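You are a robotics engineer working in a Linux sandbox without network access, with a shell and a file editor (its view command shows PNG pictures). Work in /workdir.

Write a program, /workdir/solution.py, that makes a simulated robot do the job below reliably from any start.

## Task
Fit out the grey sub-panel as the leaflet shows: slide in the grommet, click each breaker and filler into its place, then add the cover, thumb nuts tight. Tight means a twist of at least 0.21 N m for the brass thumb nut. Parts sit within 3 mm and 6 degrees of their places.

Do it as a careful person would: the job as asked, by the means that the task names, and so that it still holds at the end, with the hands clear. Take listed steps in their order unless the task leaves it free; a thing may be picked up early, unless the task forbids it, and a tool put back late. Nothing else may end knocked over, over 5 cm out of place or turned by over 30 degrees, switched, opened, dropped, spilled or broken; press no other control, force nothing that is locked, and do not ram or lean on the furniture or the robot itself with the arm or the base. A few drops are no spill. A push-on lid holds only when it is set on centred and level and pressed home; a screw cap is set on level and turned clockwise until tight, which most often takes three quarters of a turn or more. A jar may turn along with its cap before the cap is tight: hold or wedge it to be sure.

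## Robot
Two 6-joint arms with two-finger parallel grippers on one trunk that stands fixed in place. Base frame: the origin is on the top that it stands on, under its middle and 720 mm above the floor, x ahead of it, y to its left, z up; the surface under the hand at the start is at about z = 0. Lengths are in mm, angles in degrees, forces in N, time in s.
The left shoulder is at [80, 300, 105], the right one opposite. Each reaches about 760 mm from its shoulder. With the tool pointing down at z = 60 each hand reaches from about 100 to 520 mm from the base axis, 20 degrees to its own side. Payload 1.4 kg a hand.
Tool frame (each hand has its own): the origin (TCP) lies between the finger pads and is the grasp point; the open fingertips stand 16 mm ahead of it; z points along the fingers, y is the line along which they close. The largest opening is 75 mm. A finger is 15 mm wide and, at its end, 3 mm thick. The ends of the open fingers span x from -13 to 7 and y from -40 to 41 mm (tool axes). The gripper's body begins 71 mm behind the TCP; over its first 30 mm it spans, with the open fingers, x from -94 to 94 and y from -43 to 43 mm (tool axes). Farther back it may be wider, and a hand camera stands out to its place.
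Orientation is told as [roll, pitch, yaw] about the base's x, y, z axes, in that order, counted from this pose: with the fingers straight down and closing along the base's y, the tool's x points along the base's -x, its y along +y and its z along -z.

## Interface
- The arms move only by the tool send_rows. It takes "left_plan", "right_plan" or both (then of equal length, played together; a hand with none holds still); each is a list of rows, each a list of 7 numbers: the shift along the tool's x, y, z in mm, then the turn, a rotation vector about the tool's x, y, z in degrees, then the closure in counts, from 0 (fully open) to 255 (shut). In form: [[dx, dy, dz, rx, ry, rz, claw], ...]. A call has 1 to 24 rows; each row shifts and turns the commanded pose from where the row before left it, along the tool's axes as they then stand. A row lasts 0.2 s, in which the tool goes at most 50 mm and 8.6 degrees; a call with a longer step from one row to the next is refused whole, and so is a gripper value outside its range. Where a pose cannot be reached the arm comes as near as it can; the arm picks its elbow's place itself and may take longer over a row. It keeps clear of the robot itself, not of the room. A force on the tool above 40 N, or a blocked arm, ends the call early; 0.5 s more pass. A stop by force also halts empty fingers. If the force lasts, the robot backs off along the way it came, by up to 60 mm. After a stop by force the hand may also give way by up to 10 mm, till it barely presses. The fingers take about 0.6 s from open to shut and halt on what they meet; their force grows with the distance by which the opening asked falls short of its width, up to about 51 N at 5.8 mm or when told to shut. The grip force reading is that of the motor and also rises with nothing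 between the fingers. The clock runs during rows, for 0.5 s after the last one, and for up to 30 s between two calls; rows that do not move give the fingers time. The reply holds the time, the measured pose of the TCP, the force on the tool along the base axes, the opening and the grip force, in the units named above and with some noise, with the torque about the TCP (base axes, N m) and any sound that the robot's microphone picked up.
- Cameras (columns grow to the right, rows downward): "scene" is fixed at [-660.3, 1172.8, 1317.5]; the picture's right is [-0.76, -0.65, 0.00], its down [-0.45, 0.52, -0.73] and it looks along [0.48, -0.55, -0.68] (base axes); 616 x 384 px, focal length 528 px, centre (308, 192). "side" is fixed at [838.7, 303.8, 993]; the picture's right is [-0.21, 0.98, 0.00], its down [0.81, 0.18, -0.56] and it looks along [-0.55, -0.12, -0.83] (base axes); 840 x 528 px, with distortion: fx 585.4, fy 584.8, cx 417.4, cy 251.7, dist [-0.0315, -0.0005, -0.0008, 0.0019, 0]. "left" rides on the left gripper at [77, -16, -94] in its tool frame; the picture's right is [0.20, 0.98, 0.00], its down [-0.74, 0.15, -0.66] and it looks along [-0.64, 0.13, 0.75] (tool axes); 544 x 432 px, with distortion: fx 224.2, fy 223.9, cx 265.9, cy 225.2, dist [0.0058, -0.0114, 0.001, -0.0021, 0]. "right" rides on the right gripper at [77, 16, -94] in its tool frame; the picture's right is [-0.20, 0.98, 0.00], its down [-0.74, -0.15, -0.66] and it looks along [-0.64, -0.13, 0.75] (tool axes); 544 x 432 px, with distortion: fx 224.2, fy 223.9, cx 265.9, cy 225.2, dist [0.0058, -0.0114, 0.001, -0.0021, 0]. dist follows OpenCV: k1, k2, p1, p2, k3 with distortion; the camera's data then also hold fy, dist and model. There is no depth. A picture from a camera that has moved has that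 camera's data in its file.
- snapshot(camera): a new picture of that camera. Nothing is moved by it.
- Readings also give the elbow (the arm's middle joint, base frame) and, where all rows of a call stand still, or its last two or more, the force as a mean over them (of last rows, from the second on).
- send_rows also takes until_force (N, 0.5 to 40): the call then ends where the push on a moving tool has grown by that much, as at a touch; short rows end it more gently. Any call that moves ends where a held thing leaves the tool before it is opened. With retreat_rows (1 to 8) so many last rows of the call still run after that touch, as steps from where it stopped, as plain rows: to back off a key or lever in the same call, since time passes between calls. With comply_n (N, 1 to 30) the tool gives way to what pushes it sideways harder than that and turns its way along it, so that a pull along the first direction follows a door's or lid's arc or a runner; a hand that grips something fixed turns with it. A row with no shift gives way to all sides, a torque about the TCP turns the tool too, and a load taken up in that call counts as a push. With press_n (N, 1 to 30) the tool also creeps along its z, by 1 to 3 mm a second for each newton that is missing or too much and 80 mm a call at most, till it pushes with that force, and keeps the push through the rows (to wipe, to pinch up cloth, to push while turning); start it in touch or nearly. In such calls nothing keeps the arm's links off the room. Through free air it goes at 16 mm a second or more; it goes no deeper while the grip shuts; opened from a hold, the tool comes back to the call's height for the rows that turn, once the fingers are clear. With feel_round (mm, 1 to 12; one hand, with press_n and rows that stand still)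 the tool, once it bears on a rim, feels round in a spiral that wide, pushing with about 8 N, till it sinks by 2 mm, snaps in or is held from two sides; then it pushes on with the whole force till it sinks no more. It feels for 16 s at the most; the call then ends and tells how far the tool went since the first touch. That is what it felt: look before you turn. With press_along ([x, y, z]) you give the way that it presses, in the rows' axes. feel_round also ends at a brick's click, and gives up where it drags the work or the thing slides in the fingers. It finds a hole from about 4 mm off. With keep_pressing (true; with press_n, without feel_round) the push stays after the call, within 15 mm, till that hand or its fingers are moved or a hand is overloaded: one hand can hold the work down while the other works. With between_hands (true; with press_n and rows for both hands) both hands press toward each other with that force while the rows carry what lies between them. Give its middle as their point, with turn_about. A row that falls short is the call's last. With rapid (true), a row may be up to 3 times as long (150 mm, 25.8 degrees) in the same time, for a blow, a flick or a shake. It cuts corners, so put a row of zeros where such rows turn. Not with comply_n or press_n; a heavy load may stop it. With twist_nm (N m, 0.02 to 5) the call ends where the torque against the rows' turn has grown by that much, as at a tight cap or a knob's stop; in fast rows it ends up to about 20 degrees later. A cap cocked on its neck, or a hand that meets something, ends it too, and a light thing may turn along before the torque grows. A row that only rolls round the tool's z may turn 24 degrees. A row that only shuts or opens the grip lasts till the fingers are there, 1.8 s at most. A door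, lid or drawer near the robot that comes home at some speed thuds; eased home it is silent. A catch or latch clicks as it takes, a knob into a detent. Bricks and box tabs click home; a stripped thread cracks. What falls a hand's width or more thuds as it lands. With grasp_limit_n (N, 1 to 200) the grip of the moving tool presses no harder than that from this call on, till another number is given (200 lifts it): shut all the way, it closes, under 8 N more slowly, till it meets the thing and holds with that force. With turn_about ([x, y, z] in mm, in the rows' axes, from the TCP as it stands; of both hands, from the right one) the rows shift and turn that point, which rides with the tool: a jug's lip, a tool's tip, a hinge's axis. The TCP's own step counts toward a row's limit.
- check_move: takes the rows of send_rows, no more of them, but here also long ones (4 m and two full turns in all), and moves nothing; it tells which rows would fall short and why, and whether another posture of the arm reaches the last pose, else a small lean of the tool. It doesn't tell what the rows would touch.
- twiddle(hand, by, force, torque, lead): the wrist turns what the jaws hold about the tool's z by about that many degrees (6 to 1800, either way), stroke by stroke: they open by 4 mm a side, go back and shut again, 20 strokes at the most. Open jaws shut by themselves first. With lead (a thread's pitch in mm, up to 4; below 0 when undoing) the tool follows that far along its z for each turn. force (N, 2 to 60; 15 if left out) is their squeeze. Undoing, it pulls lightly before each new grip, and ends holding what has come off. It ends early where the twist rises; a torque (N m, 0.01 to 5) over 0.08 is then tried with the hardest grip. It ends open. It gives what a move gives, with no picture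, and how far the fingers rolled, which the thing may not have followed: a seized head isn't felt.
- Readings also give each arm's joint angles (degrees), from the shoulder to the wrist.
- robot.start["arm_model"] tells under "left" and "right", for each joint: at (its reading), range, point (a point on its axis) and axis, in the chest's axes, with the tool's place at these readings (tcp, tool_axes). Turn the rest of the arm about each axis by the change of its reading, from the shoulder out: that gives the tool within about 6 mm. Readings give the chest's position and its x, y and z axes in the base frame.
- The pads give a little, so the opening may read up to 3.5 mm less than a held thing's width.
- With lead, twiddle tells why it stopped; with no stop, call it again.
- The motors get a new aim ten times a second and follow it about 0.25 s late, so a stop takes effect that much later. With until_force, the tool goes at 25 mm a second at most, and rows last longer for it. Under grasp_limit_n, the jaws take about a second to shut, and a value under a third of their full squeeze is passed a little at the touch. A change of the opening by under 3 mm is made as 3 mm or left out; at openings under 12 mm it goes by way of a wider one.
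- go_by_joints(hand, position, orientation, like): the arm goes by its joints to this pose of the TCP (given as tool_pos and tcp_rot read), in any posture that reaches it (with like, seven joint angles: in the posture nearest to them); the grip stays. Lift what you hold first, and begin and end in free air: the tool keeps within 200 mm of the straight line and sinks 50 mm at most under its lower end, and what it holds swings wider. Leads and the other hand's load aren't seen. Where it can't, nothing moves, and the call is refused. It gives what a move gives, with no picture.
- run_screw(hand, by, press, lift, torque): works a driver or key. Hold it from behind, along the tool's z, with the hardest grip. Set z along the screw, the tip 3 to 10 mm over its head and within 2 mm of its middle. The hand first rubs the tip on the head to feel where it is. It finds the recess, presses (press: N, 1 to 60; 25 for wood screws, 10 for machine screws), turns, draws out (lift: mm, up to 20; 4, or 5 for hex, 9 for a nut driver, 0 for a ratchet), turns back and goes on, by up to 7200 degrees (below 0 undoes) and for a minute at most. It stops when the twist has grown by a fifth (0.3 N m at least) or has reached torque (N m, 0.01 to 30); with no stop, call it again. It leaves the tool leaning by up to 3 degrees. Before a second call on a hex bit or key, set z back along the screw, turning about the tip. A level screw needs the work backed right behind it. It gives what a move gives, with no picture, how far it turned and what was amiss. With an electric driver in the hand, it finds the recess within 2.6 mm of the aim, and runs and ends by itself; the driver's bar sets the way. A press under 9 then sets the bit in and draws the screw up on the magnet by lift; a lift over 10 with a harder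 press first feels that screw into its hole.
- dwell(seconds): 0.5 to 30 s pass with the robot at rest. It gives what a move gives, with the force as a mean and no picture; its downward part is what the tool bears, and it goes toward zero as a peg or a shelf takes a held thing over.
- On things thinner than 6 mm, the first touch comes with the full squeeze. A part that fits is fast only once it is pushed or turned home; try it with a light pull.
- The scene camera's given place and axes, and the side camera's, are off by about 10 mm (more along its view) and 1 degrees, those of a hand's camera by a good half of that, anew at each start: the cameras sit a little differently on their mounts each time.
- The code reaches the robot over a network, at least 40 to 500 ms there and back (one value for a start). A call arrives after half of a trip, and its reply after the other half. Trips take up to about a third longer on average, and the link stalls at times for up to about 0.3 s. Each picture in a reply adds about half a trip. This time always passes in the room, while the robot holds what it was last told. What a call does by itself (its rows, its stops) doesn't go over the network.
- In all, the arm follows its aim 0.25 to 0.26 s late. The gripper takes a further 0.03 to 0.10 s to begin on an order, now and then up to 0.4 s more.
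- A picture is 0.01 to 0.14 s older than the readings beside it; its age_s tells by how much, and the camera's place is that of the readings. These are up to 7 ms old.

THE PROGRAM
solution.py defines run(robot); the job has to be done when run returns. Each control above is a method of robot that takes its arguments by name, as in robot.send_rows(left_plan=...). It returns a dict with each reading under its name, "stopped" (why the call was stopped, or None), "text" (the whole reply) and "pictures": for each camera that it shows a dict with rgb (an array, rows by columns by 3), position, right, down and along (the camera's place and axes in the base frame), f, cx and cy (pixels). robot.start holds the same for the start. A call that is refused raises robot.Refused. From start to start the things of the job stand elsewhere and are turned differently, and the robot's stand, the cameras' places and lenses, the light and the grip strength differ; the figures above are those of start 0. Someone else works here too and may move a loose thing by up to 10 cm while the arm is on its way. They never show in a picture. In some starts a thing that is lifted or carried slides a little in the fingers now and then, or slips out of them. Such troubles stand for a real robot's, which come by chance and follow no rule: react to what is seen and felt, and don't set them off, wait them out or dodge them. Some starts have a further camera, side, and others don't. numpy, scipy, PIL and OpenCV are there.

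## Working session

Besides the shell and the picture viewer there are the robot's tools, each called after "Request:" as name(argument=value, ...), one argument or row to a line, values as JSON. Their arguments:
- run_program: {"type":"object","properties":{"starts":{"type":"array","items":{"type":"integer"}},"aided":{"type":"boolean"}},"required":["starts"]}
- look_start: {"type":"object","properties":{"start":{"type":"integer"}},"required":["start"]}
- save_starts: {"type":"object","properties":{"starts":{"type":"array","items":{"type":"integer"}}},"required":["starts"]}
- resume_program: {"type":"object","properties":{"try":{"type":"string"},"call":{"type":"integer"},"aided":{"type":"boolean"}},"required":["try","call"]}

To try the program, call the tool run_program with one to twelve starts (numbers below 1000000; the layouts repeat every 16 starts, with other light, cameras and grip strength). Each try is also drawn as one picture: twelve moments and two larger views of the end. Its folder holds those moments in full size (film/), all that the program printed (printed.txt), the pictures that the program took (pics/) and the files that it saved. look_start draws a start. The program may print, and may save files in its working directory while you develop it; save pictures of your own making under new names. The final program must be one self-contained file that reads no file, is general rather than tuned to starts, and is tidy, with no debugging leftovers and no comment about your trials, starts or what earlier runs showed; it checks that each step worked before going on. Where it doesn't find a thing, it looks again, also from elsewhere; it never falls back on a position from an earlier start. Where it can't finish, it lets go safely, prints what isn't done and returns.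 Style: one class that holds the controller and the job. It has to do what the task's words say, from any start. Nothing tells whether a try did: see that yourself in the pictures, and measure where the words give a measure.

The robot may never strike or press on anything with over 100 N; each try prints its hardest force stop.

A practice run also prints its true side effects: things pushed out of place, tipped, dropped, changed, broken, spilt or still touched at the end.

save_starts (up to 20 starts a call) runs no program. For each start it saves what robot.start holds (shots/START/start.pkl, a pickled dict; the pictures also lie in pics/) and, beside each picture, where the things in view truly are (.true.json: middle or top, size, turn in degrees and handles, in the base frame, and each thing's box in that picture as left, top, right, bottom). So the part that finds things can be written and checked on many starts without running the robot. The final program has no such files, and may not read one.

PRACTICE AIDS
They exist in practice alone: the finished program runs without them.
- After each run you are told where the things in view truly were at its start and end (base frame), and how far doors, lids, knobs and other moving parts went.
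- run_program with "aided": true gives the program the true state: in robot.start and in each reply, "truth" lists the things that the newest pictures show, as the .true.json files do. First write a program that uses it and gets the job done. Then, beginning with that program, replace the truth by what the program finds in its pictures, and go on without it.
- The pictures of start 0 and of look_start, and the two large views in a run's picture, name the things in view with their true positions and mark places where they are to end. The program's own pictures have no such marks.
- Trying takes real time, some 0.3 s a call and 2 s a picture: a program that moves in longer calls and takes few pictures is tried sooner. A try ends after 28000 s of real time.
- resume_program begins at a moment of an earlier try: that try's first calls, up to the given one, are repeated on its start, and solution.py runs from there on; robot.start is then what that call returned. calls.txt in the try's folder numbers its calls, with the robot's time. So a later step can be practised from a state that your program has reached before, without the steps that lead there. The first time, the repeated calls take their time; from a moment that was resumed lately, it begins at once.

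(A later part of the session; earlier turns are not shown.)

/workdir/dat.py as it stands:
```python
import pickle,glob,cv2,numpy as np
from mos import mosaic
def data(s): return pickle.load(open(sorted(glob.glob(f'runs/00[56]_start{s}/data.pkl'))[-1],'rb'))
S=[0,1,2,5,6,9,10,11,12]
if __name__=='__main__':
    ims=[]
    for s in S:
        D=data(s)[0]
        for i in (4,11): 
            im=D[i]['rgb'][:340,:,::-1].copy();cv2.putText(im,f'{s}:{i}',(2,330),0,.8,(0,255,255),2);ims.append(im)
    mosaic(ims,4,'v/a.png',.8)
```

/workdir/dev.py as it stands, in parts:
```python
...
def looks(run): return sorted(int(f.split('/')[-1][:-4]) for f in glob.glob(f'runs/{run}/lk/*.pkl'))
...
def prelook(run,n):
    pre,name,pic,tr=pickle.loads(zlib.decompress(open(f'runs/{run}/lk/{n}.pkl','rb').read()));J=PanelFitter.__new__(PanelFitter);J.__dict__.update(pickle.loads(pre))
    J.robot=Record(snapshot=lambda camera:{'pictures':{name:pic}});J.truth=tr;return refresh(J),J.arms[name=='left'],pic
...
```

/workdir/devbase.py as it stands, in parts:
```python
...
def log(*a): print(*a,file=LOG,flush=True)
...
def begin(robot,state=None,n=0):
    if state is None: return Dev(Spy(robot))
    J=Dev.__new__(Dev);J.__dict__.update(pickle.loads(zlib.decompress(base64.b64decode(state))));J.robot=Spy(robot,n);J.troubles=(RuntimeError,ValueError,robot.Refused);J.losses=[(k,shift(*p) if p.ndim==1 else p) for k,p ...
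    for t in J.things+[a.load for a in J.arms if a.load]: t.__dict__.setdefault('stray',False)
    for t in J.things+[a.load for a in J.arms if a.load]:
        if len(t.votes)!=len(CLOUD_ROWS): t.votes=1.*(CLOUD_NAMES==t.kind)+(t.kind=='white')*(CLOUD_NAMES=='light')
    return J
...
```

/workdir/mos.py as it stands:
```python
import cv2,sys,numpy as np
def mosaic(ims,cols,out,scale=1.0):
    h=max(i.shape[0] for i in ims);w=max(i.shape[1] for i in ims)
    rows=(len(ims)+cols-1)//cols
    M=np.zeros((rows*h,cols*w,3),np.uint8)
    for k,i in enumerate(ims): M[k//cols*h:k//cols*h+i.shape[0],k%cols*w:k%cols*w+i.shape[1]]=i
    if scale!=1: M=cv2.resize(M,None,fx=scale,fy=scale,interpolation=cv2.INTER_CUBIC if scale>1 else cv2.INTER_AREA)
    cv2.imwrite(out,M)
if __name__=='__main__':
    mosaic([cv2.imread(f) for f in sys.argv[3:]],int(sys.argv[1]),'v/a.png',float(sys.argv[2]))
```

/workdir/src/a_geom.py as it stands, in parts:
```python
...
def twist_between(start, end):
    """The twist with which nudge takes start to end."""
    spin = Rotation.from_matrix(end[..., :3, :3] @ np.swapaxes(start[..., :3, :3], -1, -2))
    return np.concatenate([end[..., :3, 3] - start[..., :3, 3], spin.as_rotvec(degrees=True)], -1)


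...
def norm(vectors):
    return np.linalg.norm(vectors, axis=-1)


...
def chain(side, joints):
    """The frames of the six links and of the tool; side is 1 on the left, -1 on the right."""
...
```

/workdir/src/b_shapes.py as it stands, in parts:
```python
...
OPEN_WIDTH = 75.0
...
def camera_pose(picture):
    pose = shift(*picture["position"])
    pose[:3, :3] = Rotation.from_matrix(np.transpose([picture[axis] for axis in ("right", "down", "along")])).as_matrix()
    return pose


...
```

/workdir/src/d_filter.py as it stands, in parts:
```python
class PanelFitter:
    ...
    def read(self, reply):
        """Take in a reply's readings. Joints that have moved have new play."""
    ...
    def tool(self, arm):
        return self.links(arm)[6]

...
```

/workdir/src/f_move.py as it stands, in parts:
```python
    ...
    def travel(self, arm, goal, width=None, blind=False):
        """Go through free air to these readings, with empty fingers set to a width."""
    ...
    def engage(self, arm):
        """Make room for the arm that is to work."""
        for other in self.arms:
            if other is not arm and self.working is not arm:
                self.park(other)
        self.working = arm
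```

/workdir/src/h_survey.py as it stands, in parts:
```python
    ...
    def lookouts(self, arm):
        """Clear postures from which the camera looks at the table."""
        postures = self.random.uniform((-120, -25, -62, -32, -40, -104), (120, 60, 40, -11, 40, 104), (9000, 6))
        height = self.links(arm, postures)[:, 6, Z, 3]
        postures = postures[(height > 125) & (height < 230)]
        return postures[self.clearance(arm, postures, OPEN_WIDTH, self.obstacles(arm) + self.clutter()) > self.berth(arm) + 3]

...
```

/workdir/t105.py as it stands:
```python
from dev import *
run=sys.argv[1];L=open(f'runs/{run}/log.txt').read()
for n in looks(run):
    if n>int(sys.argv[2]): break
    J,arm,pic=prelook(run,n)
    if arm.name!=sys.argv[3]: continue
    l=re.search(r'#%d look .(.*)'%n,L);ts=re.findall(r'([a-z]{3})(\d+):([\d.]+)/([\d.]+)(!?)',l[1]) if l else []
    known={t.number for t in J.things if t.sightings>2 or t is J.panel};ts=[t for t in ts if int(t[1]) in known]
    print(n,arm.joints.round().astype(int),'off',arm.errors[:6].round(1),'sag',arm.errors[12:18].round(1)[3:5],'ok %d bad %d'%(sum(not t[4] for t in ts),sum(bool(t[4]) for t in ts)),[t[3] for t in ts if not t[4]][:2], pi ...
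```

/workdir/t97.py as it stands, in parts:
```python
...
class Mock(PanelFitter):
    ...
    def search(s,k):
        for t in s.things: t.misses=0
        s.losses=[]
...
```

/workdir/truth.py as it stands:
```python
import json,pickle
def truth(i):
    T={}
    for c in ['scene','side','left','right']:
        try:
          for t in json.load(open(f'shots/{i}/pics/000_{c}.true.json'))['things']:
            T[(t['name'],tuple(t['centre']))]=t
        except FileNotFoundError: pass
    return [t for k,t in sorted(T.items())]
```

```bash
cd /workdir; cat src/a_geom.py; export OMP_NUM_THREADS=1 OPENBLAS_NUM_THREADS=1; ls runs; python3 t105.py 039_start191 170 left 2>&1 | cut -c1-200
```

```text
"""Fit out the sub-panel: grommet, breakers and fillers, cover and thumb nuts.

Lengths are in mm and angles in degrees; a pose is a 4 x 4 matrix. The hand cameras
find the things and, in the same filter, the errors of the arms' own readings.
"""
import itertools
import re
from types import SimpleNamespace as Record

import cv2
import numpy as np
from scipy.spatial.transform import Rotation

X, Y, Z = 0, 1, 2
BATCH = 40000  # So many pairs of a point or ray and a box are worked out at once.


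def shift(x=0.0, y=0.0, z=0.0):
    """A translation; arrays give a stack of them."""
    offset = np.stack(np.broadcast_arrays(x, y, z), -1)
    pose = np.tile(np.eye(4), offset.shape[:-1] + (1, 1))
    pose[..., :3, 3] = offset
    return pose


def turn(axis, degrees):
    """A rotation about a coordinate axis; an array gives a stack of them."""
    angle = np.radians(degrees)
    pose = np.tile(np.eye(4), np.shape(angle) + (1, 1))
    i, j = (axis + 1) % 3, (axis + 2) % 3
    pose[..., i, i] = pose[..., j, j] = np.cos(angle)
    pose[..., j, i] = np.sin(angle)
    pose[..., i, j] = -np.sin(angle)
    return pose


def nudge(pose, twist):
    """The pose shifted, and turned about its own origin, along its parent's axes."""
    twist = np.asarray(twist, float)
    moved = shift(*(pose[:3, 3] + twist[..., :3]).T)
    moved[..., :3, :3] = Rotation.from_rotvec(twist[..., 3:], degrees=True).as_matrix() @ pose[:3, :3]
    return moved


def twist_between(start, end):
    """The twist with which nudge takes start to end."""
    spin = Rotation.from_matrix(end[..., :3, :3] @ np.swapaxes(start[..., :3, :3], -1, -2))
    return np.concatenate([end[..., :3, 3] - start[..., :3, 3], spin.as_rotvec(degrees=True)], -1)


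def inverse(pose):
    return np.linalg.inv(pose)


def carry(pose, points):
    """Points of the pose's frame, told in its parent's."""
    return points @ np.swapaxes(pose[..., :3, :3], -1, -2) + pose[..., None, :3, 3]


def norm(vectors):
    return np.linalg.norm(vectors, axis=-1)


def grid(*axes):
    """Every combination of the values, one array for each axis."""
    return [a.ravel() for a in np.meshgrid(*axes, indexing="ij")]


# The arms: six turning joints, each after a fixed step from the one before.
DOWN = turn(Y, 180)
JOINT_AXES = (Z, Y, Y, Y, X, Z)
JOINT_STEPS = shift(*np.transpose([(60, 0, 105), (20, 0, 0), (0, 0, 264), (245, 0, 60), (0, 0, -74), (0, 0, 0)]))
WRIST_TO_TOOL = DOWN @ shift(44, 0, 166.3)
JOINT_LOW = np.array([-144, -84, -68, -170, -84, -114])
JOINT_HIGH = np.array([144, 110, 81, -4.5, 84, 114])
SHOULDER_Y = 300

# An arm's errors, by their spread: for each joint an offset, a gain, a sag under the hand's weight
# and play; then the shift of the hand on the wrist, and the shift and turn of its camera.
ARM_ERRORS = np.array([3, 3, 3, 3, 3, 3,
                       0.1, 0.25, 0.15, 0.15, 0.1, 0.1,
                       0.01, 0.07, 0.04, 0.8, 1.3, 0.1,
                       0.13, 0.07, 0.09, 0.12, 0.15, 0.08,
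                       0.8, 0.8, 0.8, 5, 5, 5, 0.5, 0.5, 0.5])
TRUNK_ERRORS = np.array([4, 0.15, 1.2])  # Its height, roll and pitch over the table.
JOINT_ERRORS, PLAY, HAND_ERROR, MOUNT_ERROR = slice(0, 24), slice(18, 24), slice(24, 27), slice(27, 33)


def chain(side, joints):
    """The frames of the six links and of the tool; side is 1 on the left, -1 on the right."""
    frame, frames = shift(y=side * SHOULDER_Y), []
    for i, axis in enumerate(JOINT_AXES):
        frame = frame @ JOINT_STEPS[i] @ turn(axis, joints[..., i])
        frames.append(frame)
    return np.stack(frames + [frame @ WRIST_TO_TOOL], -3)


def solve_joints(side, tool):
    """The joint angles for tool poses; NaN where the arm is too short."""
    wrist = shift(-60, -side * SHOULDER_Y, -105) @ tool @ inverse(WRIST_TO_TOOL)
    swing = np.arctan2(wrist[..., Y, 3], wrist[..., X, 3])
    wrist = turn(Z, -np.degrees(swing)) @ wrist
    pitch = np.arctan2(wrist[..., X, Z], wrist[..., Z, Z])
    roll = -np.arcsin(np.clip(wrist[..., Y, Z], -1, 1))
    spin = np.arctan2(wrist[..., Y, X], wrist[..., Y, Y])
    out, up = wrist[..., X, 3] - 20 + 74 * np.sin(pitch), wrist[..., Z, 3] + 74 * np.cos(pitch)
    upper, fore, span = 264, np.hypot(245, 60), np.hypot(out, up)
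    with np.errstate(invalid="ignore"):
        lean = np.arctan2(out, up) - np.arccos((upper**2 + span**2 - fore**2) / (2 * upper * span))
        bend = np.arctan2(245, -60) - np.arccos((upper**2 + fore**2 - span**2) / (2 * upper * fore))
    return np.degrees(np.stack([swing, lean, bend, pitch - lean - bend, roll, spin], -1))


def error_terms(side, joints):
    """What each joint's offset, gain, sag and play is multiplied by at these joint angles."""
    links = chain(side, joints)
    levers = carry(links[..., 6, :, :], np.array([[-40.0, 0, -110]])) - links[..., :6, :3, 3]
    axes = np.stack([links[..., i, :3, axis] for i, axis in enumerate(JOINT_AXES)], -2)
    ones = np.ones_like(joints)
    return np.stack([ones, np.radians(joints), np.cross(axes, levers)[..., Z] / -100, ones], -2)
034_start6
035_start144
035_start145
035_start146
035_start147
035_start148
035_start149
035_start151
035_start152
036_start150
036_start153
036_start154
036_start155
036_start156
036_start157
036_start166
036_start172
037_start1008
037_start1009
037_start1010
037_start1011
037_start1012
037_start1013
037_start1014
037_start1015
037_start1017
037_start1019
037_start1020
037_start1022
038_start1017
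038_start177
038_start182
038_start184
038_start185
038_start188
038_start189
038_start191
039_start191
039_start194
039_start197
039_start198
039_start199
039_start201
039_start204
039_start207
2 [  0  26 -18  -7   0   1] off [0. 0. 0. 0. 0. 0.] sag [0. 0.] ok 0 bad 0 [] 0.05
23 [-70   5  20 -22  38 -77] off [0. 0. 0. 0. 0. 0.] sag [0. 0.] ok 0 bad 0 [] 0.04
26 [ -4  -9  21 -16 -26  76] off [-4.   1.6 -1.9 -6.4  1.8  2.9] sag [ 0.  -0.1] ok 0 bad 0 [] 0.034
28 [-54 -21  25 -12  15 101] off [-3.5  1.4 -1.1 -8.8  2.3  1. ] sag [-0.4  0.7] ok 1 bad 0 ['3.7'] 0.045
30 [ 47 -24  33 -15 -36  88] off [-3.4  1.7 -1.6 -8.8  2.2  0.7] sag [-0.2  0.9] ok 0 bad 1 [] 0.05
33 [-24 -25  30 -15  -9 -91] off [-3.6  1.9 -1.9 -8.1  2.4  1.1] sag [-0.3  1.6] ok 1 bad 0 ['5.3'] 0.029
35 [-43  13  -4 -13  -4  23] off [-3.6  1.6 -1.8 -8.1  2.3  1. ] sag [-0.7  1.3] ok 2 bad 0 ['4.1', '0.5'] 0.035
37 [ 19 -24  21 -15 -29 -65] off [-3.4  1.6 -1.6 -8.3  2.2  0.7] sag [-0.4  1.4] ok 0 bad 1 [] 0.031
39 [-40 -25  30 -29  16 -25] off [-3.4  1.6 -1.6 -8.3  2.2  0.7] sag [-0.4  1.4] ok 0 bad 1 [] 0.035
41 [-35   2  14 -14  23 -64] off [-3.4  1.6 -1.6 -8.3  2.2  0.7] sag [-0.5  1.4] ok 2 bad 0 ['1.9', '0.8'] 0.051
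43 [-57  10  -5 -18  39  86] off [-3.4  1.5 -1.5 -8.2  2.2  0.7] sag [-0.8  1.7] ok 2 bad 0 ['5.3', '0.4'] 0.034
45 [-44 -22  32 -16 -17  67] off [-3.2  1.5 -1.4 -8.2  2.2  0.5] sag [-0.4  1.3] ok 2 bad 0 ['5.2', '1.4'] 0.018
47 [ 64  18  -1 -12 -38  77] off [-3.1  1.5 -1.5 -8.3  2.2  0.3] sag [-0.4  0.8] ok 0 bad 0 [] 0.045
49 [ 66   0  20 -16 -20  93] off [-3.1  1.5 -1.5 -8.4  2.2  0.3] sag [-0.2  0.9] ok 0 bad 0 [] 0.043
51 [ 95   1  15 -18 -17  69] off [-3.   1.4 -1.4 -8.4  2.2  0.3] sag [-0.2  0.9] ok 0 bad 0 [] 0.025
53 [  8  13   5 -24 -38  70] off [-3.   1.3 -1.2 -8.5  2.2  0.4] sag [-0.2  0.9] ok 2 bad 0 ['4.0', '1.3'] 0.034
55 [-21  31 -28 -19 -25  99] off [-2.9  1.1 -0.8 -9.   2.3  0.2] sag [-0.1  1.1] ok 3 bad 0 ['2.7', '0.8'] 0.018
57 [-30  50 -50 -17 -36  99] off [-2.9  1.2 -0.9 -8.9  2.3  0.1] sag [0.  1.1] ok 0 bad 3 [] 0.036
59 [-38  34 -27 -15 -34 100] off [-2.9  1.2 -0.9 -8.9  2.3  0.1] sag [0.  1.1] ok 0 bad 3 [] 0.042
61 [-50  34 -22 -13 -30  77] off [-2.9  1.2 -0.9 -8.9  2.3  0.1] sag [0.  1.1] ok 1 bad 0 ['1.9'] 0.035
63 [-55  63 -63 -24 -33 100] off [-2.9  1.1 -0.9 -8.9  2.3  0.1] sag [0. 1.] ok 0 bad 0 [] 0.031
65 [-33  36 -26 -28 -15  86] off [-2.9  1.1 -0.9 -8.9  2.3  0.1] sag [0. 1.] ok 0 bad 3 [] 0.026
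67 [-10  10   2 -16 -29  97] off [-2.9  1.1 -0.9 -8.9  2.3  0.1] sag [0. 1.] ok 4 bad 0 ['1.5', '0.8'] 0.023
69 [-49 -15  34 -18 -33  40] off [-2.9  1.1 -0.9 -8.9  2.3  0.1] sag [0.1 1.1] ok 0 bad 1 [] 0.035
79 [ 97  -7  21 -12  -3  77] off [-2.8  1.1 -0.9 -8.9  2.3  0.1] sag [0.2 0.9] ok 0 bad 0 [] 0.021
81 [ 48  30 -21 -14 -28 104] off [-2.8  1.1 -0.9 -8.8  2.3  0. ] sag [0.1 0.9] ok 0 bad 0 [] 0.043
83 [ 29   1  13 -18 -27  91] off [-2.7  1.1 -0.9 -8.8  2.3  0. ] sag [0.  0.9] ok 2 bad 0 ['2.9', '6.2'] 0.018
85 [-65  44 -37 -13 -38  39] off [-2.6  0.6 -0.4 -9.1  2.4 -0.1] sag [-0.1  1. ] ok 0 bad 0 [] 0.034
87 [-55   0  24 -23 -33  81] off [-2.7  0.7 -0.4 -9.   2.4 -0. ] sag [-0.1  1. ] ok 1 bad 0 ['3.4'] 0.035
90 [ 51  30 -29 -13  10  42] off [-2.7  0.6 -0.4 -9.1  2.4 -0. ] sag [-0.  1.] ok 1 bad 0 ['1.3'] 0.039
92 [  3   3   8 -15 -12  87] off [-2.7  0.6 -0.4 -9.1  2.4 -0.1] sag [0. 1.] ok 3 bad 0 ['2.2', '1.8'] 0.021
94 [-65  19  -4 -16 -26  71] off [-2.7  0.6 -0.4 -9.1  2.4 -0.1] sag [0. 1.] ok 3 bad 0 ['1.1', '1.2'] 0.023
106 [ 78 -13  20 -22  16  45] off [-2.7  0.6 -0.5 -9.1  2.4 -0. ] sag [-0.  1.] ok 0 bad 0 [] 0.045
108 [ 92 -22  35 -12 -15  70] off [-2.7  0.6 -0.5 -9.1  2.4 -0. ] sag [-0.  1.] ok 0 bad 0 [] 0.026
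110 [ -7  43 -43 -10 -33  84] off [-2.7  0.7 -0.5 -9.   2.4 -0. ] sag [-0.  1.] ok 3 bad 0 ['3.7', '1.4'] 0.022
112 [ -3  33 -15 -33 -21 104] off [-2.8  0.8 -1.1 -8.6  2.4 -0.1] sag [-0.3  1. ] ok 3 bad 0 ['2.0', '1.4'] 0.024
114 [ 59  40 -36 -17 -22  92] off [-2.8  0.9 -0.8 -8.9  2.4 -0.1] sag [-0.   0.9] ok 1 bad 0 ['2.8'] 0.036
117 [-64  21   0 -29 -35  95] off [-2.7  0.8 -0.8 -8.9  2.4 -0.1] sag [0.1 0.9] ok 4 bad 0 ['2.0', '3.2'] 0.026
119 [-18  40 -36 -13 -13  88] off [-2.8  0.9 -0.8 -8.9  2.4 -0.1] sag [0.1 0.9] ok 3 bad 0 ['3.1', '1.0'] 0.032
121 [  7  22  -7 -26 -26  81] off [-2.8  0.9 -1.  -8.8  2.4 -0.1] sag [0.  0.9] ok 3 bad 0 ['0.6', '1.9'] 0.02
123 [-33 -16  38 -16 -37  95] off [-2.8  0.9 -1.  -8.7  2.4 -0.1] sag [0.  0.9] ok 4 bad 0 ['2.4', '0.8'] 0.025
125 [ 47  -2  13 -28 -12  61] off [-2.7  0.9 -1.  -8.7  2.4 -0.1] sag [0.1 0.8] ok 1 bad 2 ['1.9'] 0.034
127 [ 62   5  15 -18 -26  42] off [-2.7  0.9 -0.9 -8.8  2.4 -0.1] sag [0.2 0.8] ok 2 bad 0 ['1.5', '3.5'] 0.032
139 [ 82 -10  15 -13 -26  26] off [-2.8  0.9 -0.9 -8.9  2.4 -0.1] sag [0.2 0.9] ok 2 bad 0 ['1.8', '4.3'] 0.032
141 [-16  25 -16 -30 -21 100] off [-2.8  0.9 -1.  -8.8  2.4 -0.1] sag [0.2 1. ] ok 3 bad 0 ['2.1', '0.7'] 0.031
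143 [  0  31 -23 -31 -32  86] off [-2.7  0.9 -0.9 -8.8  2.4 -0.1] sag [0.3 1. ] ok 1 bad 2 ['2.4'] 0.026
145 [  3  25  -7 -31 -37 100] off [-2.7  0.9 -0.9 -8.8  2.4 -0.1] sag [0.3 1. ] ok 3 bad 0 ['0.4', '2.9'] 0.046
147 [-27  17 -15 -19  -5 100] off [-2.7  0.9 -0.9 -8.8  2.4 -0.1] sag [0.3 1. ] ok 4 bad 0 ['1.7', '0.6'] 0.041
149 [-38  33 -26 -26   7  82] off [-2.7  0.9 -0.9 -8.9  2.4 -0.1] sag [0.2 1. ] ok 3 bad 0 ['0.5', '0.7'] 0.049
151 [-31  35 -26 -25 -25 100] off [-2.7  0.9 -0.9 -8.9  2.4 -0.1] sag [0.2 1. ] ok 4 bad 0 ['1.3', '0.3'] 0.024
153 [-28  45 -47 -20 -14 100] off [-2.7  0.9 -0.9 -8.9  2.4 -0.1] sag [0.2 1. ] ok 1 bad 1 ['11.0'] 0.025
155 [  2   4   9 -19 -25  98] off [-2.7  0.9 -0.9 -8.9  2.4 -0.1] sag [0.2 1. ] ok 2 bad 0 ['1.7', '4.2'] 0.04
157 [-43  50 -63 -13   3  64] off [-2.7  0.9 -0.8 -8.9  2.5 -0.1] sag [0.2 1. ] ok 0 bad 2 [] 0.025
159 [-30  37 -37 -27  -6  93] off [-2.7  0.9 -0.8 -8.9  2.5 -0.1] sag [0.2 1. ] ok 0 bad 2 [] 0.035
161 [-52  58 -68 -14  20 -36] off [-2.7  0.9 -0.8 -8.9  2.5 -0.1] sag [0.2 1. ] ok 0 bad 0 [] 0.019
163 [-43  43 -54 -18  -3 -74] off [-2.7  0.9 -0.8 -8.9  2.5 -0.1] sag [0.2 1. ] ok 1 bad 0 ['2.0'] 0.05
165 [-37  44 -49 -22 -28 -87] off [-2.7  0.9 -0.8 -8.9  2.5 -0.1] sag [0.3 1. ] ok 2 bad 0 ['4.9', '0.9'] 0.028
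167 [ 13  -5  25 -14  29 -76] off [-2.7  0.9 -0.8 -8.9  2.5 -0.1] sag [0.4 1. ] ok 2 bad 0 ['1.8', '0.9'] 0.03
```

```bash
cd /workdir; cat devbase.py; cat build.py; cat ev.sh; cat ovs.py
```

```text
# ---- development only
import pickle,time,os,base64,zlib,traceback
np.set_printoptions(precision=2,suppress=True,linewidth=200)
LOG=open('log.txt','w')
for d in('ck','lk','ov'): os.makedirs(d,exist_ok=True)
def log(*a): print(*a,file=LOG,flush=True)
class Spy:
    def __init__(s,r,n=0): s.r=r;s.n=n;s.start=r.start;s.last=None;s.truth=None;s.Refused=r.Refused;s.t=0
    def __getattr__(s,name):
        f=getattr(s.r,name)
        def g(**k):
            s.n+=1;rep=f(**k);s.last=rep;s.t=rep.get('time_s',s.t)
            if name=='check_move': log('  #%d check'%s.n,rep['text'][:150])
            elif name!='snapshot':
                h='left' if 'left_plan' in k or k.get('hand')=='left' else 'right';o={a:b for a,b in k.items() if 'plan' not in a and a!='press_along'}
                extra=[l for l in rep['text'].split('\n') if not l.startswith(('left_','right_','time_s','chest','truth','stops so','left joints','right joints'))]
                log('  #%d %s %s %s t%.0f F%s M%s w%.1f'%(s.n,h[0],len(k.get(h+'_plan',[])),o or '',rep['time_s'],rep[h+'_contact_force'],rep[h+'_moment'],rep[h+'_grip_width']),' '.join(extra)[:300])
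            return rep
        return g
import warnings;warnings.filterwarnings('ignore','Gimbal')
def pose6(T): return np.r_[T[:3,3],Rotation.from_matrix(T[:3,:3]).as_euler('xyz',degrees=True)].round()
MAXERR=[12]
SKIP=('robot','view','troubles')
class Dev(PanelFitter):
    view=None
    def blob(s): return pickle.dumps({k:v for k,v in s.__dict__.items() if k not in SKIP})
    def checkpoint(s,name):
        open('ck/%d.pkl'%s.robot.n,'wb').write(s.blob());log('CK',s.robot.n,name,'t%.0f cpu %.0f'%(s.robot.t,time.process_time()))
    def fit(s,view,thing,*a,**k):
        f=super().fit(view,thing,*a,**k)
        if f and hasattr(thing,'number'): view.dots[thing.number]=(edge_pixels(view,f.edges,f.pose)[1],f.agrees)
        view.last=f;return f
    def track(s,view,thing):
        p=thing.pose;view.last=None;r=super().track(view,thing);f=view.last
        if r is not None and f: view.notes.append('%s%d:%.2f/%.1f%s'%(thing.kind[:3],thing.number,f.share,norm((f.pose-p)[:3,3]),'' if r else '!'))
        return r
    def flush(s):
        view,s.view=s.view,None
        if not view: return
        im=cv2.resize((255*np.clip(view.rgb[:340,:,::-1],0,1)**.8).astype(np.uint8),None,fx=1.5,fy=1.5,interpolation=cv2.INTER_CUBIC)
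        for u,ok in view.dots.values():
            for p,w in zip(u,ok): cv2.circle(im,tuple((((p+.5)*1.5-.5)*16).astype(int).tolist()),12,(0,255,0) if w else (0,0,255),-1,cv2.LINE_AA,4)
        cv2.putText(im,str(view.n),(2,im.shape[0]-6),0,.8,(0,255,255),2);cv2.imwrite('ov/%d.jpg'%view.n,im)
        log('  #%d look %s'%(view.n,view.arm.name[0]),' '.join(view.notes))
    def send(s,*a,**k): s.flush();return super().send(*a,**k)
    def glance(s,arm):
        s.flush();pre=s.blob();v=s.view=super().glance(arm);v.n=s.robot.n;v.last=None;v.truth=s.robot.last.get('truth');v.dots={};v.notes=[]
        open('lk/%d.pkl'%v.n,'wb').write(zlib.compress(pickle.dumps((pre,arm.name,v.lens,s.robot.last.get('truth'))),1));return v
    def measure_load(s,view):
        g=view.arm.load.grip;t=view.arm.load;f=PanelFitter.fit(s,view,t,t.pose,t.pose,np.eye(6)*1e-4,3);r=super().measure_load(view);w=twist_between(g,t.grip)
        view.notes.append('LOAD %s %.2f>%.2f %s'%(r,f.share if f else 0,view.last.share if view.last else 0,w[[0,2,4]].round(1)));return r
    def take(s,m):
        s.flush();log('TAKE %s%d %s tilt %d w %d at %s -> %s last %s cost %.0f'%(m.thing.kind,m.thing.number,m.arm.name,m.hold.tilt,m.hold.width,pose6(m.thing.pose),pose6(m.pose),m.last,m.cost));return super().take(m)
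    def shove(s,m):
        s.flush();log('SHOVE %s%d %s at %s -> %s room %.1f'%(m.thing.kind,m.thing.number,m.arm.name,pose6(m.thing.pose),pose6(m.pose),m.room));return super().shove(m)
    def glide(s,arm,tool,*a,**k):
        r=super().glide(arm,tool,*a,**k);log('     miss',twist_between(tool,s.tool(arm)).round(1));return r
    def advance(s,place):
        s.flush();s.checkpoint('advance %d %s missing %s'%(s.done,place.kind,s.missing()))
        try: return super().advance(place)
        except Exception as e:
            s.flush();log('ERR',e,'' if type(e) is RuntimeError else traceback.format_exc());print(s.robot.n,e,end='; ');s.robot.errors=s.robot.__dict__.get('errors',0)+1
            if s.robot.errors>MAXERR[0]: raise KeyError('too many')
            raise
    def tidy_hand(s,arm):
        s.flush();s.checkpoint('tidy')
        try: return super().tidy_hand(arm)
        except Exception as e: s.flush();log('ERR',e,'' if type(e) is RuntimeError else traceback.format_exc());print(s.robot.n,'tidy:',e,end='; ');raise
    def screw_down(s,arm,place):
        r=super().screw_down(arm,place);log('SCREWED',r);return r
    def check_place(s,arm,thing,pose):
        try: return super().check_place(arm,thing,pose)
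        finally:
            f=s.view.last;s.view.notes.append('PLACED %s %s'%(thing.kind,f and ('%.2f'%f.share,twist_between(pose,f.pose).round(1))))
    def seek_stray(s,kind,last,views):
        near=last[:3,3];n0=s.entered;s.flush();tr=[(t['centre'],t['tilt']) for v in views[::-1] for t in (v.truth or []) if kind in t['name'] and norm(np.array(t['centre'][:2])-near[:2])<300]
        log('STRAY?',kind,near.round(),[v.n for v in views],'truth',sorted({(tuple(c),t) for c,t in tr})[:4]);super().seek_stray(kind,last,views);log('  entered',[(t.number,t.stray) for t in s.things if t.kind==kind and t.number>n0])
_stray_pose=stray_pose
def stray_pose(clues,kind,*a):
    r=_stray_pose(clues,kind,*a);log('  STRAY=',carry(r.pose,SHAPES[kind].middle[None])[0].round(),'tilt %.0f'%np.degrees(np.arccos(r.pose[2,2])),'colour %.1f edges %.1f showing %.1f gap %.1f'%(r.colour,r.edges,r.showing,r.gap),pose6(r.pose));return r
def begin(robot,state=None,n=0):
    if state is None: return Dev(Spy(robot))
    J=Dev.__new__(Dev);J.__dict__.update(pickle.loads(zlib.decompress(base64.b64decode(state))));J.robot=Spy(robot,n);J.troubles=(RuntimeError,ValueError,robot.Refused);J.losses=[(k,shift(*p) if p.ndim==1 else p) for k,p in J.losses];J.read(robot.start)
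    for t in J.things+[a.load for a in J.arms if a.load]: t.__dict__.setdefault('stray',False)
    for t in J.things+[a.load for a in J.arms if a.load]:
        if len(t.votes)!=len(CLOUD_ROWS): t.votes=1.*(CLOUD_NAMES==t.kind)+(t.kind=='white')*(CLOUD_NAMES=='light')
    return J
def _wrap(name):
    f=getattr(PanelFitter,name)
    def g(s,arm,*a,**k):
        r=f(s,arm,*a,**k)
        if arm.load and arm.load.kind==PLACES[s.done].kind:
            w=twist_between(s.goal(PLACES[s.done],arm.load),arm.load.pose)
            if abs(w[:2]).max()<20: log('     == '+name,w.round(1))
        return r
    setattr(Dev,name,g)
for _n in('settle','press'): _wrap(_n)
import sys,glob,pickle,zlib,base64
src=''.join(open(f).read() for f in sorted(glob.glob('src/[a-z]_*.py')))
if len(sys.argv)==1: open('solution.py','w').write(src);sys.exit()
st='STATE=None;CALL=0\n'
if len(sys.argv)>2:
    st='STATE=%r;CALL=%s\n'%(base64.b64encode(zlib.compress(open(f'runs/{sys.argv[2]}/ck/{sys.argv[3]}.pkl','rb').read())).decode(),sys.argv[3])
open('solution.py','w').write(src+open('devbase.py').read()+st+open(sys.argv[1]).read())
grep "ERR\|TAKE\|SHOVE\|STRAY\|DROP\|leant on\|entered\|Error" runs/$1/log.txt | sed 's/\[[0-9, ]*\] truth/ truth/; s/  */ /g; s/\. / /g; s/\.\]/]/g' | cut -c1-${4:-170} | sed -n "${2:-1},${3:-999}p"
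import sys,cv2,glob
from mos import mosaic
run=sys.argv[1];cols=int(sys.argv[2]);sc=float(sys.argv[3]);box=[int(v) for v in sys.argv[4].split(',')] if ',' in sys.argv[4] else None
ims=[]
for n in sys.argv[5 if box else 4:]:
    im=cv2.imread(f'runs/{run}/ov/{n}.jpg')
    if box: im=im[box[1]:box[3],box[0]:box[2]].copy();cv2.putText(im,n,(2,im.shape[0]-6),0,.6,(0,255,255),2)
    ims.append(im)
mosaic(ims,cols,'v/a.png',sc)
```

```bash
cd /workdir; export OMP_NUM_THREADS=1 OPENBLAS_NUM_THREADS=1; cat > t106.py <<'E'
from dev import *
run=sys.argv[1];L=open(f'runs/{run}/log.txt').read()
for n in looks(run):
    if n>int(sys.argv[2]): break
    J,arm,pic=prelook(run,n)
    w=twist_between(chain(arm.side,arm.joints)[6]@arm.given_mount,camera_pose(pic))
    l=re.search(r'#%d look .(.*)'%n,L);ts=re.findall(r'([a-z]{3})(\d+):([\d.]+)/([\d.]+)(!?)',l[1]) if l else []
    known={t.number for t in J.things if t.sightings>2 or t is J.panel};ts=[t for t in ts if int(t[1]) in known]
    print(n,arm.name[0],w.round(1),'ok %d bad %d'%(sum(not t[4] for t in ts),sum(bool(t[4]) for t in ts)),arm.force,J.tool(arm)[:3,3].round())
E
python3 t106.py 039_start191 170 | grep " l "; python3 ovs.py 039_start191 3 0.6 55 57 59 65 151 153 157 159 37
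```

```text
2 l [ 0.1  0.   0.   0.   0.  -0. ] ok 0 bad 0 [ 1.2 -0.6  0.4] [399. 299. 129.]
23 l [ 0.1  2.  -0.3  0.  -0.   0.1] ok 0 bad 0 [-0.1  1.8 -1.2] [280.  93. 145.]
26 l [ 1.5  0.7 -0.1 -0.   0.1 -0. ] ok 0 bad 0 [-0.5 -0.6 -0.8] [308. 156. 172.]
28 l [ 1.   0.1 -0.2  0.   0.1  0.1] ok 1 bad 0 [ 0.5  0.9 -1. ] [202.  85. 168.]
30 l [ 1.4  1.6 -0.2 -0.1  0.   0.1] ok 0 bad 1 [ 0.5 -1.5 -0.7] [304. 357. 188.]
33 l [-0.1  1.6 -0.5 -0.  -0.   0. ] ok 1 bad 0 [-1.1  0.9  0.7] [287. 212. 157.]
35 l [-0.1  0.3 -0.2  0.1 -0.1 -0. ] ok 2 bad 0 [ 0.   1.6 -1.6] [283.  31. 144.]
37 l [-0.6  0.5 -0.9  0.1  0.1  0.1] ok 0 bad 1 [ 0.5 -0.4 -0.2] [312. 335. 204.]
39 l [-0.7  0.2 -0.5  0.1 -0.  -0.1] ok 0 bad 1 [0.3 1.3 1.8] [287. 178. 176.]
41 l [-0.4  1.4 -0.3  0.  -0.   0. ] ok 2 bad 0 [-0.4 -0.2 -0.4] [352. 201. 155.]
43 l [ 0.5 -0.2 -0.3  0.1  0.   0.1] ok 2 bad 0 [ 1.3 -0.9  1.2] [322. -12. 191.]
45 l [ 0.3 -0.   0.3  0.1 -0.   0. ] ok 2 bad 0 [ 0.2 -0.8 -0.2] [148.  87. 149.]
47 l [ 1.3  1.5 -0.1 -0.   0.   0. ] ok 0 bad 0 [ 0.2 -0.3 -0.1] [349. 555. 158.]
49 l [ 1.   1.8 -0.1 -0.   0.   0.1] ok 0 bad 0 [ 0.6  0.4 -0.4] [276. 526. 125.]
51 l [ 1.1  1.6 -0.1 -0.   0.  -0. ] ok 0 bad 0 [-0.9 -1.2 -0.1] [129. 611. 134.]
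53 l [ 1.3  0.5  0.2 -0.   0.1  0. ] ok 2 bad 0 [ 0.6  0.  -0.4] [438. 201. 164.]
55 l [ 0.5 -0.5  0.1  0.   0.  -0. ] ok 3 bad 0 [-1.4  0.4 -1.2] [475.   4. 191.]
57 l [ 1.3  0.3 -0.2  0.   0.1  0. ] ok 0 bad 3 [ 2.5 -1.8  2.6] [ 455. -111.  169.]
59 l [ 2.2 -0.4 -0.   0.1 -0.   0.1] ok 0 bad 3 [-4.   2.4 -2.1] [ 343. -112.  179.]
61 l [ 0.8 -0.3  0.1  0.1  0.  -0. ] ok 1 bad 0 [-0.4 -0.5  0.1] [ 238. -125.  134.]
63 l [ 0.6 -0.4 -1.4  0.2  0.2 -0.1] ok 0 bad 0 [ 2.6 -3.5  0.6] [ 287. -283.  133.]
65 l [ 0.1  0.2 -2.2  0.3  0.5  0. ] ok 0 bad 3 [ 1.6 -0.6 -1.6] [440. -75. 140.]
67 l [ 1.3  0.6 -0.  -0.   0.   0.1] ok 4 bad 0 [ 0.7 -0.3  0.7] [396. 108. 180.]
69 l [ 0.3  0.1  0.3  0.   0.1 -0. ] ok 0 bad 1 [ 1.3 -0.6  0.6] [100.  75. 132.]
79 l [ 0.7  1.8 -0.2 -0.  -0.   0.1] ok 0 bad 0 [-0.6 -0.4  0.9] [ 86. 568. 128.]
81 l [ 1.1  1.5  0.  -0.   0.   0.1] ok 0 bad 0 [0.6 1.7 1.6] [465. 557. 154.]
83 l [ 1.3  1.3 -0.2  0.   0.1 -0. ] ok 2 bad 0 [1.8 2.2 1.6] [404. 349. 172.]
85 l [ 0.5  0.6  0.3  0.   0.  -0. ] ok 0 bad 0 [-2.3  2.  -1.1] [ 128. -180.  128.]
87 l [ 0.7 -0.3  0.1  0.1 -0.   0. ] ok 1 bad 0 [ 0.5 -1.5  0.1] [114. -11. 136.]
90 l [ 1.7  0.7 -0.2  0.   0.1 -0. ] ok 1 bad 0 [0.5 0.1 0.7] [359. 645. 150.]
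92 l [ 1.3  0.6 -0.1  0.   0.  -0. ] ok 3 bad 0 [1.7 0.7 0.7] [399. 235. 155.]
94 l [0.6 0.2 0.2 0.  0.  0.1] ok 3 bad 0 [-0.7  1.7 -0.9] [111. -93. 144.]
106 l [ 1.4  1.4 -0.5 -0.   0.1  0.1] ok 0 bad 0 [-1.7 -2.2 -2.1] [113. 584. 162.]
108 l [ 1.1  1.6 -0.1 -0.  -0.  -0. ] ok 0 bad 0 [ 0.9  0.8 -0.1] [138. 494. 129.]
110 l [ 1.2  0.8 -2.1  0.   0.3  0.1] ok 3 bad 0 [ 4.9 -0.1  3.6] [536.  93. 174.]
112 l [ 1.2  1.   0.9 -0.1 -0.2  0.1] ok 3 bad 0 [ 1.7 -0.2 -2.2] [561. 151. 115.]
114 l [ 1.   1.8 -0.  -0.   0.1  0. ] ok 1 bad 0 [-0.7 -1.3 -0.2] [435. 676. 152.]
117 l [ 0.5  0.2 -0.2  0.  -0.   0. ] ok 4 bad 0 [-1.3  0.4 -0.3] [ 109. -143.  141.]
119 l [ 1.3  0.6 -0.5  0.1  0.1  0.1] ok 3 bad 0 [3.7 0.2 0.6] [509.  52. 136.]
121 l [ 1.3  0.9  0.1 -0.   0.  -0. ] ok 3 bad 0 [-0.5 -0.3 -0.6] [508. 230. 151.]
123 l [ 1.3 -0.1 -0.3  0.1  0.1  0.1] ok 4 bad 0 [ 2.2 -0.2  1.4] [158.  69. 143.]
125 l [1.4 0.5 0.  0.  0.  0.1] ok 1 bad 2 [-1.1 -1.   0.2] [353. 500. 167.]
127 l [ 1.3  0.9  0.2 -0.   0.   0.1] ok 2 bad 0 [-0.6 -0.8 -0.7] [290. 505. 129.]
139 l [ 1.6  0.8  0.4 -0.   0.1 -0. ] ok 2 bad 0 [ 0.3  0.2 -0.8] [189. 535. 183.]
141 l [ 1.4  0.5  0.2  0.1  0.1 -0. ] ok 3 bad 0 [-0.8  0.  -0.3] [503.  51. 180.]
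143 l [ 1.1  0.1 -0.   0.1  0.  -0.1] ok 1 bad 2 [4.5 0.5 1.1] [562. 153. 190.]
145 l [ 0.8 -0.1  0.1 -0.  -0.  -0.2] ok 3 bad 0 [ 0.4 -1.2 -0.4] [525. 175. 159.]
147 l [1.5 0.9 0.4 0.  0.1 0. ] ok 4 bad 0 [-0.6  0.2 -1.4] [433.  31. 204.]
149 l [ 0.9 -0.1 -0.   0.   0.1  0.1] ok 3 bad 0 [0.4 0.2 0.8] [451. -52. 143.]
151 l [ 1.2  0.4  0.  -0.   0.   0.1] ok 4 bad 0 [-0.5 -0.3  0. ] [432. -78. 158.]
153 l [ 1.2  0.6 -0.3  0.   0.  -0. ] ok 1 bad 1 [ 3.  -1.3  2.1] [513. -62. 176.]
155 l [ 1.4  0.6 -0.2 -0.   0.   0. ] ok 2 bad 0 [-1.  -1.  -2.5] [415. 193. 175.]
157 l [ 1.1 -0.7  0.4 -0.1 -0.2  0. ] ok 0 bad 2 [ 3.5 -3.9  2.6] [ 440. -125.  178.]
159 l [ 1.1 -0.3  3.1 -0.2 -0.4  0. ] ok 0 bad 2 [-4.9  2.2 -3.4] [506. -54. 185.]
161 l [-0.6  0.9 -1.2  0.2  0.   0.1] ok 0 bad 0 [ 2.1 -2.3  0.8] [ 462. -106.  154.]
163 l [-0.3  1.5 -0.5  0.  -0.1 -0. ] ok 1 bad 0 [-2.6  0.9 -0.8] [488. -75. 213.]
165 l [-0.2  1.8 -0.9  0.  -0.   0.1] ok 2 bad 0 [-0.1  0.   0.1] [488. -99. 183.]
167 l [-0.4  0.9 -0.3 -0.   0.   0.1] ok 2 bad 0 [0.2 0.1 1. ] [285. 469. 149.]
```

View /workdir/v/a.png

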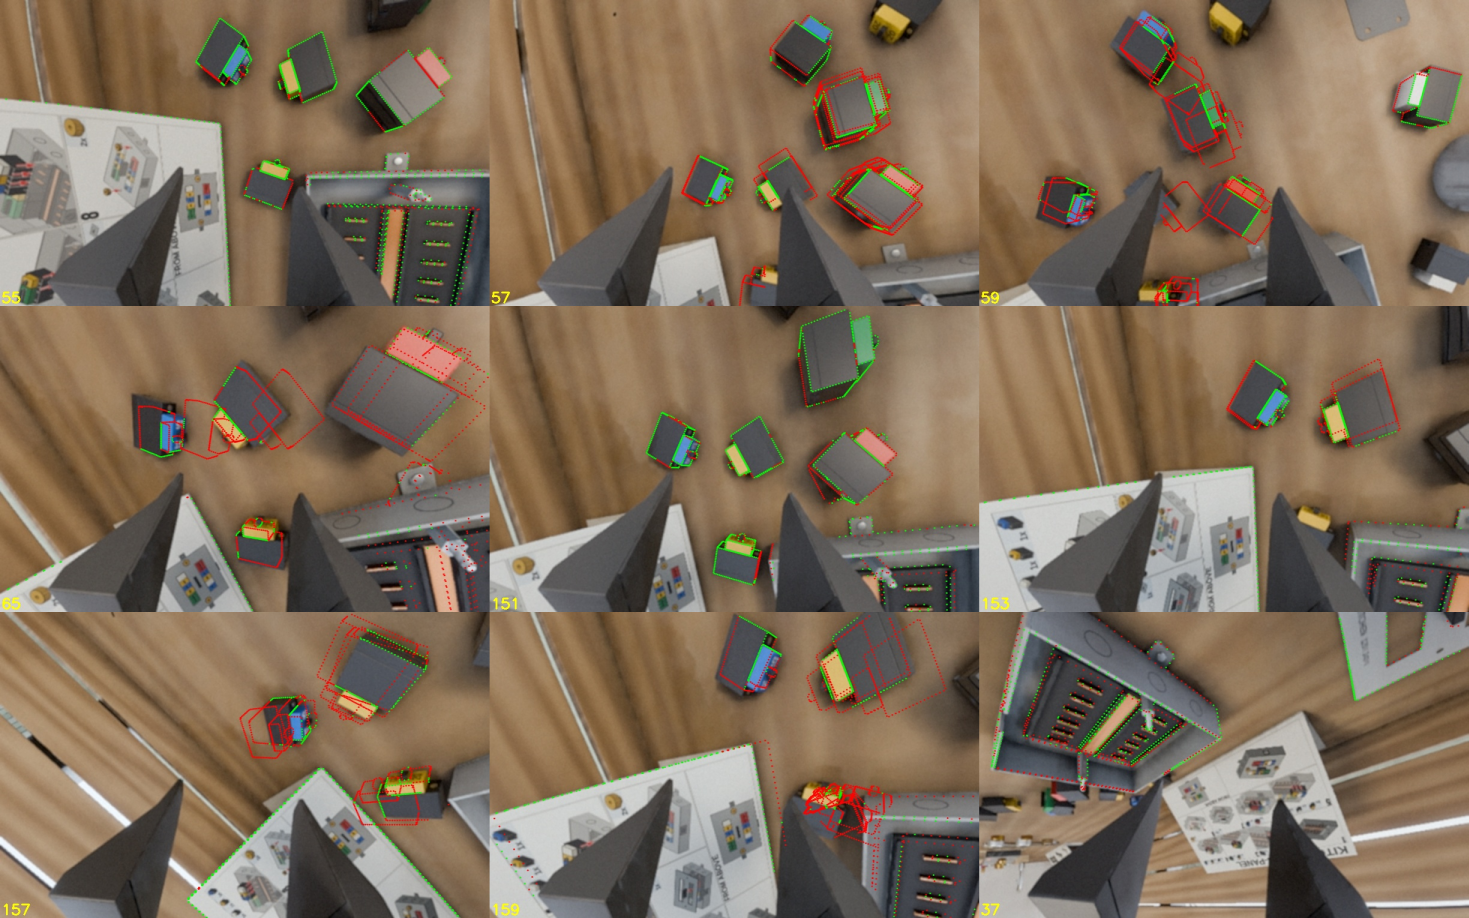

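```bash
cd /workdir; sed -n 54,60p runs/039_start191/calls.txt | cut -c1-150; cp solution.py old/dev_039.py; cat > solution.py <<'E'
import numpy as np,cv2
def run(robot):
    P=[]
    for i in range(8):
        p=robot.snapshot(camera='left')['pictures']['left'];P.append(p)
    for i in range(3):
        r=robot.dwell(seconds=0.5);print(r['time_s'],r['left_contact_force'],r['left_tool_pos'])
        p=robot.snapshot(camera='left')['pictures']['left'];P.append(p)
    g=lambda p:p['rgb'][:160].mean(2).astype(np.float32)
    for p in P: print(np.round(cv2.phaseCorrelate(g(P[-1]),g(p))[0],1),np.round(p['position'],1),p.get('age_s'))
E
```

```text
54 123.6 s send_rows
55 123.7 s snapshot
56 126.2 s send_rows
57 126.2 s snapshot
58 132.1 s send_rows
59 132.2 s snapshot
60 138.1 s send_rows
```

Request:
resume_program(
  try="039_start191",
  call=58,
  aided=true,
)

```text
start 191: the program ran to its end; ended at 137 s after 14 calls; force stops 0; side effects: none; picture: runs/040_start191/film.png
truly, at the start (base frame, mm): black cable grommet middle [110.0, 515.0, 17.0], turned 114.0 degrees; grey panel cover middle [457.0, 546.0, 13.0], turned -1.0 degrees; green double breaker middle [307.0, -175.0, 25.0], turned -179.0 degrees; yellow single breaker middle [409.0, -108.0, 12.0], turned 18.0 degrees; blue single breaker middle [189.0, -374.0, 12.0], turned -177.0 degrees; yellow single breaker middle [227.0, -278.0, 12.0], turned 33.0 degrees; white blank filler middle [46.0, -112.0, 12.0], turned 148.0 degrees; blue single breaker middle [334.0, -282.0, 12.0], turned -147.0 degrees; white blank filler middle [75.0, 103.0, 12.0], turned -130.0 degrees; yellow single breaker middle [450.0, 25.0, 12.0], turned -111.0 degrees; blue single breaker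 middle [506.0, -141.0, 12.0], turned 139.0 degrees; red double breaker middle [303.0, -74.0, 25.0], turned -143.0 degrees; brass thumb nut middle [53.0, 508.0, 9.0], turned -83.0 degrees; brass thumb nut middle [267.0, 667.0, 9.0], turned -94.0 degrees; leaflet middle [622.0, 150.0, 133.0], turned -90.0 degrees
truly, at the end (base frame, mm): black cable grommet middle [110.0, 515.0, 17.0], turned 114.0 degrees; grey panel cover middle [457.0, 546.0, 13.0], turned -1.0 degrees; green double breaker middle [307.0, -175.0, 25.0], turned -179.0 degrees; yellow single breaker middle [409.0, -108.0, 12.0], turned 18.0 degrees; blue single breaker middle [189.0, -374.0, 12.0], turned -177.0 degrees; yellow single breaker middle [227.0, -278.0, 12.0], turned 33.0 degrees; white blank filler middle [46.0, -112.0, 12.0], turned 148.0 degrees; blue single breaker middle [334.0, -282.0, 12.0], turned -147.0 degrees; white blank filler middle [75.0, 103.0, 12.0], turned -130.0 degrees; yellow single breaker middle [450.0, 25.0, 12.0], turned -111.0 degrees; blue single breaker middle [506.0, -141.0, 12.0], turned 139.0 degrees; red double breaker middle [303.0, -74.0, 25.0], turned -143.0 degrees; brass thumb nut middle [53.0, 508.0, 9.0], turned -83.0 degrees; brass thumb nut middle [267.0, 667.0, 9.0], turned -94.0 degrees; leaflet middle [622.0, 150.0, 133.0], turned -90.0 degrees; handle dome middle [245.0, -805.0, 16.0], turned -90.0 degrees
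134.3 [-2.1, 2.2, -1.7] [335.8, -81.7, 170.5]
135.5 [-2.7, 1.6, -2.8] [335.8, -81.7, 170.6]
136.7 [-2.3, 1.2, -1.6] [335.9, -81.8, 170.7]
[-10.8 -14. ] [340.9 -95.  293.2] 0.022
[ -9.5 -12.4] [341.1 -94.2 290.6] 0.039
[ -9.2 -11.6] [340.8 -94.4 288.8] 0.036
[-7.3 -8.8] [340.9 -94.4 289.3] 0.033
[-5.1 -6.3] [340.8 -94.5 289.6] 0.039
[-3.4 -4.3] [340.8 -94.5 289.3] 0.036
[-1.8 -1.7] [341.1 -94.5 290.4] 0.043
[-0.3 -0.2] [341.2 -94.5 291.8] 0.05
[-0.2 -0.1] [341.2 -94.5 291.9] 0.037
[-0.1 -0. ] [341.2 -94.5 292.1] 0.047
[0. 0.] [341.2 -94.5 292.2] 0.035
```

```bash
cd /workdir; export OMP_NUM_THREADS=1 OPENBLAS_NUM_THREADS=1; ls runs/039_start191/ck | sort -n | head -5; cat > x11.py <<'E'
def run(robot):
    J=begin(robot,STATE,CALL)
    arm=J.arms[1];J.engage(arm)
    g=lambda p:p['rgb'][:160].mean(2).astype(np.float32)
    for k in range(14):
        P=J.lookouts(arm);P=P[(P[:,1]>30) if k%3 else (P[:,1]<30)];P=P[np.abs(P-arm.joints).max(1)>(60 if k%2 else 20)];a=arm.joints.copy()
        goal=P[0]
        J.travel(arm,goal,OPEN_WIDTH,blind=True);Q=[]
        for i in range(7):
            Q.append(robot.snapshot(camera='left')['pictures']['left']);time.sleep(0.25 if i<5 else 1)
        print(a.round().astype(int),goal.round().astype(int),[round(float(norm(np.array(cv2.phaseCorrelate(g(Q[-1]),g(p))[0]))),1) for p in Q[:-1]],[round(float(norm(np.array(p['position'])-Q[-1]['position'])),1) for p in Q[:-1]])
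E
grep "^CK" runs/039_start191/log.txt | head -3
```

```text
136.pkl
196.pkl
216.pkl
246.pkl
266.pkl
CK 136 advance 0 grommet missing ['blue', 'yellow', 'nut'] t317 cpu 74
CK 196 advance 1 green missing ['leaflet'] t443 cpu 115
CK 216 advance 1 green missing ['yellow'] t476 cpu 119
```

```bash
cd /workdir; python3 build.py x11.py 039_start191 136; tail -12 solution.py | cut -c1-100 | grep -v STATE=
```

```text
def run(robot):
    J=begin(robot,STATE,CALL)
    arm=J.arms[1];J.engage(arm)
    g=lambda p:p['rgb'][:160].mean(2).astype(np.float32)
    for k in range(14):
        P=J.lookouts(arm);P=P[(P[:,1]>30) if k%3 else (P[:,1]<30)];P=P[np.abs(P-arm.joints).max(1)>(
        goal=P[0]
        J.travel(arm,goal,OPEN_WIDTH,blind=True);Q=[]
        for i in range(7):
            Q.append(robot.snapshot(camera='left')['pictures']['left']);time.sleep(0.25 if i<5 else 
        print(a.round().astype(int),goal.round().astype(int),[round(float(norm(np.array(cv2.phaseCor
```

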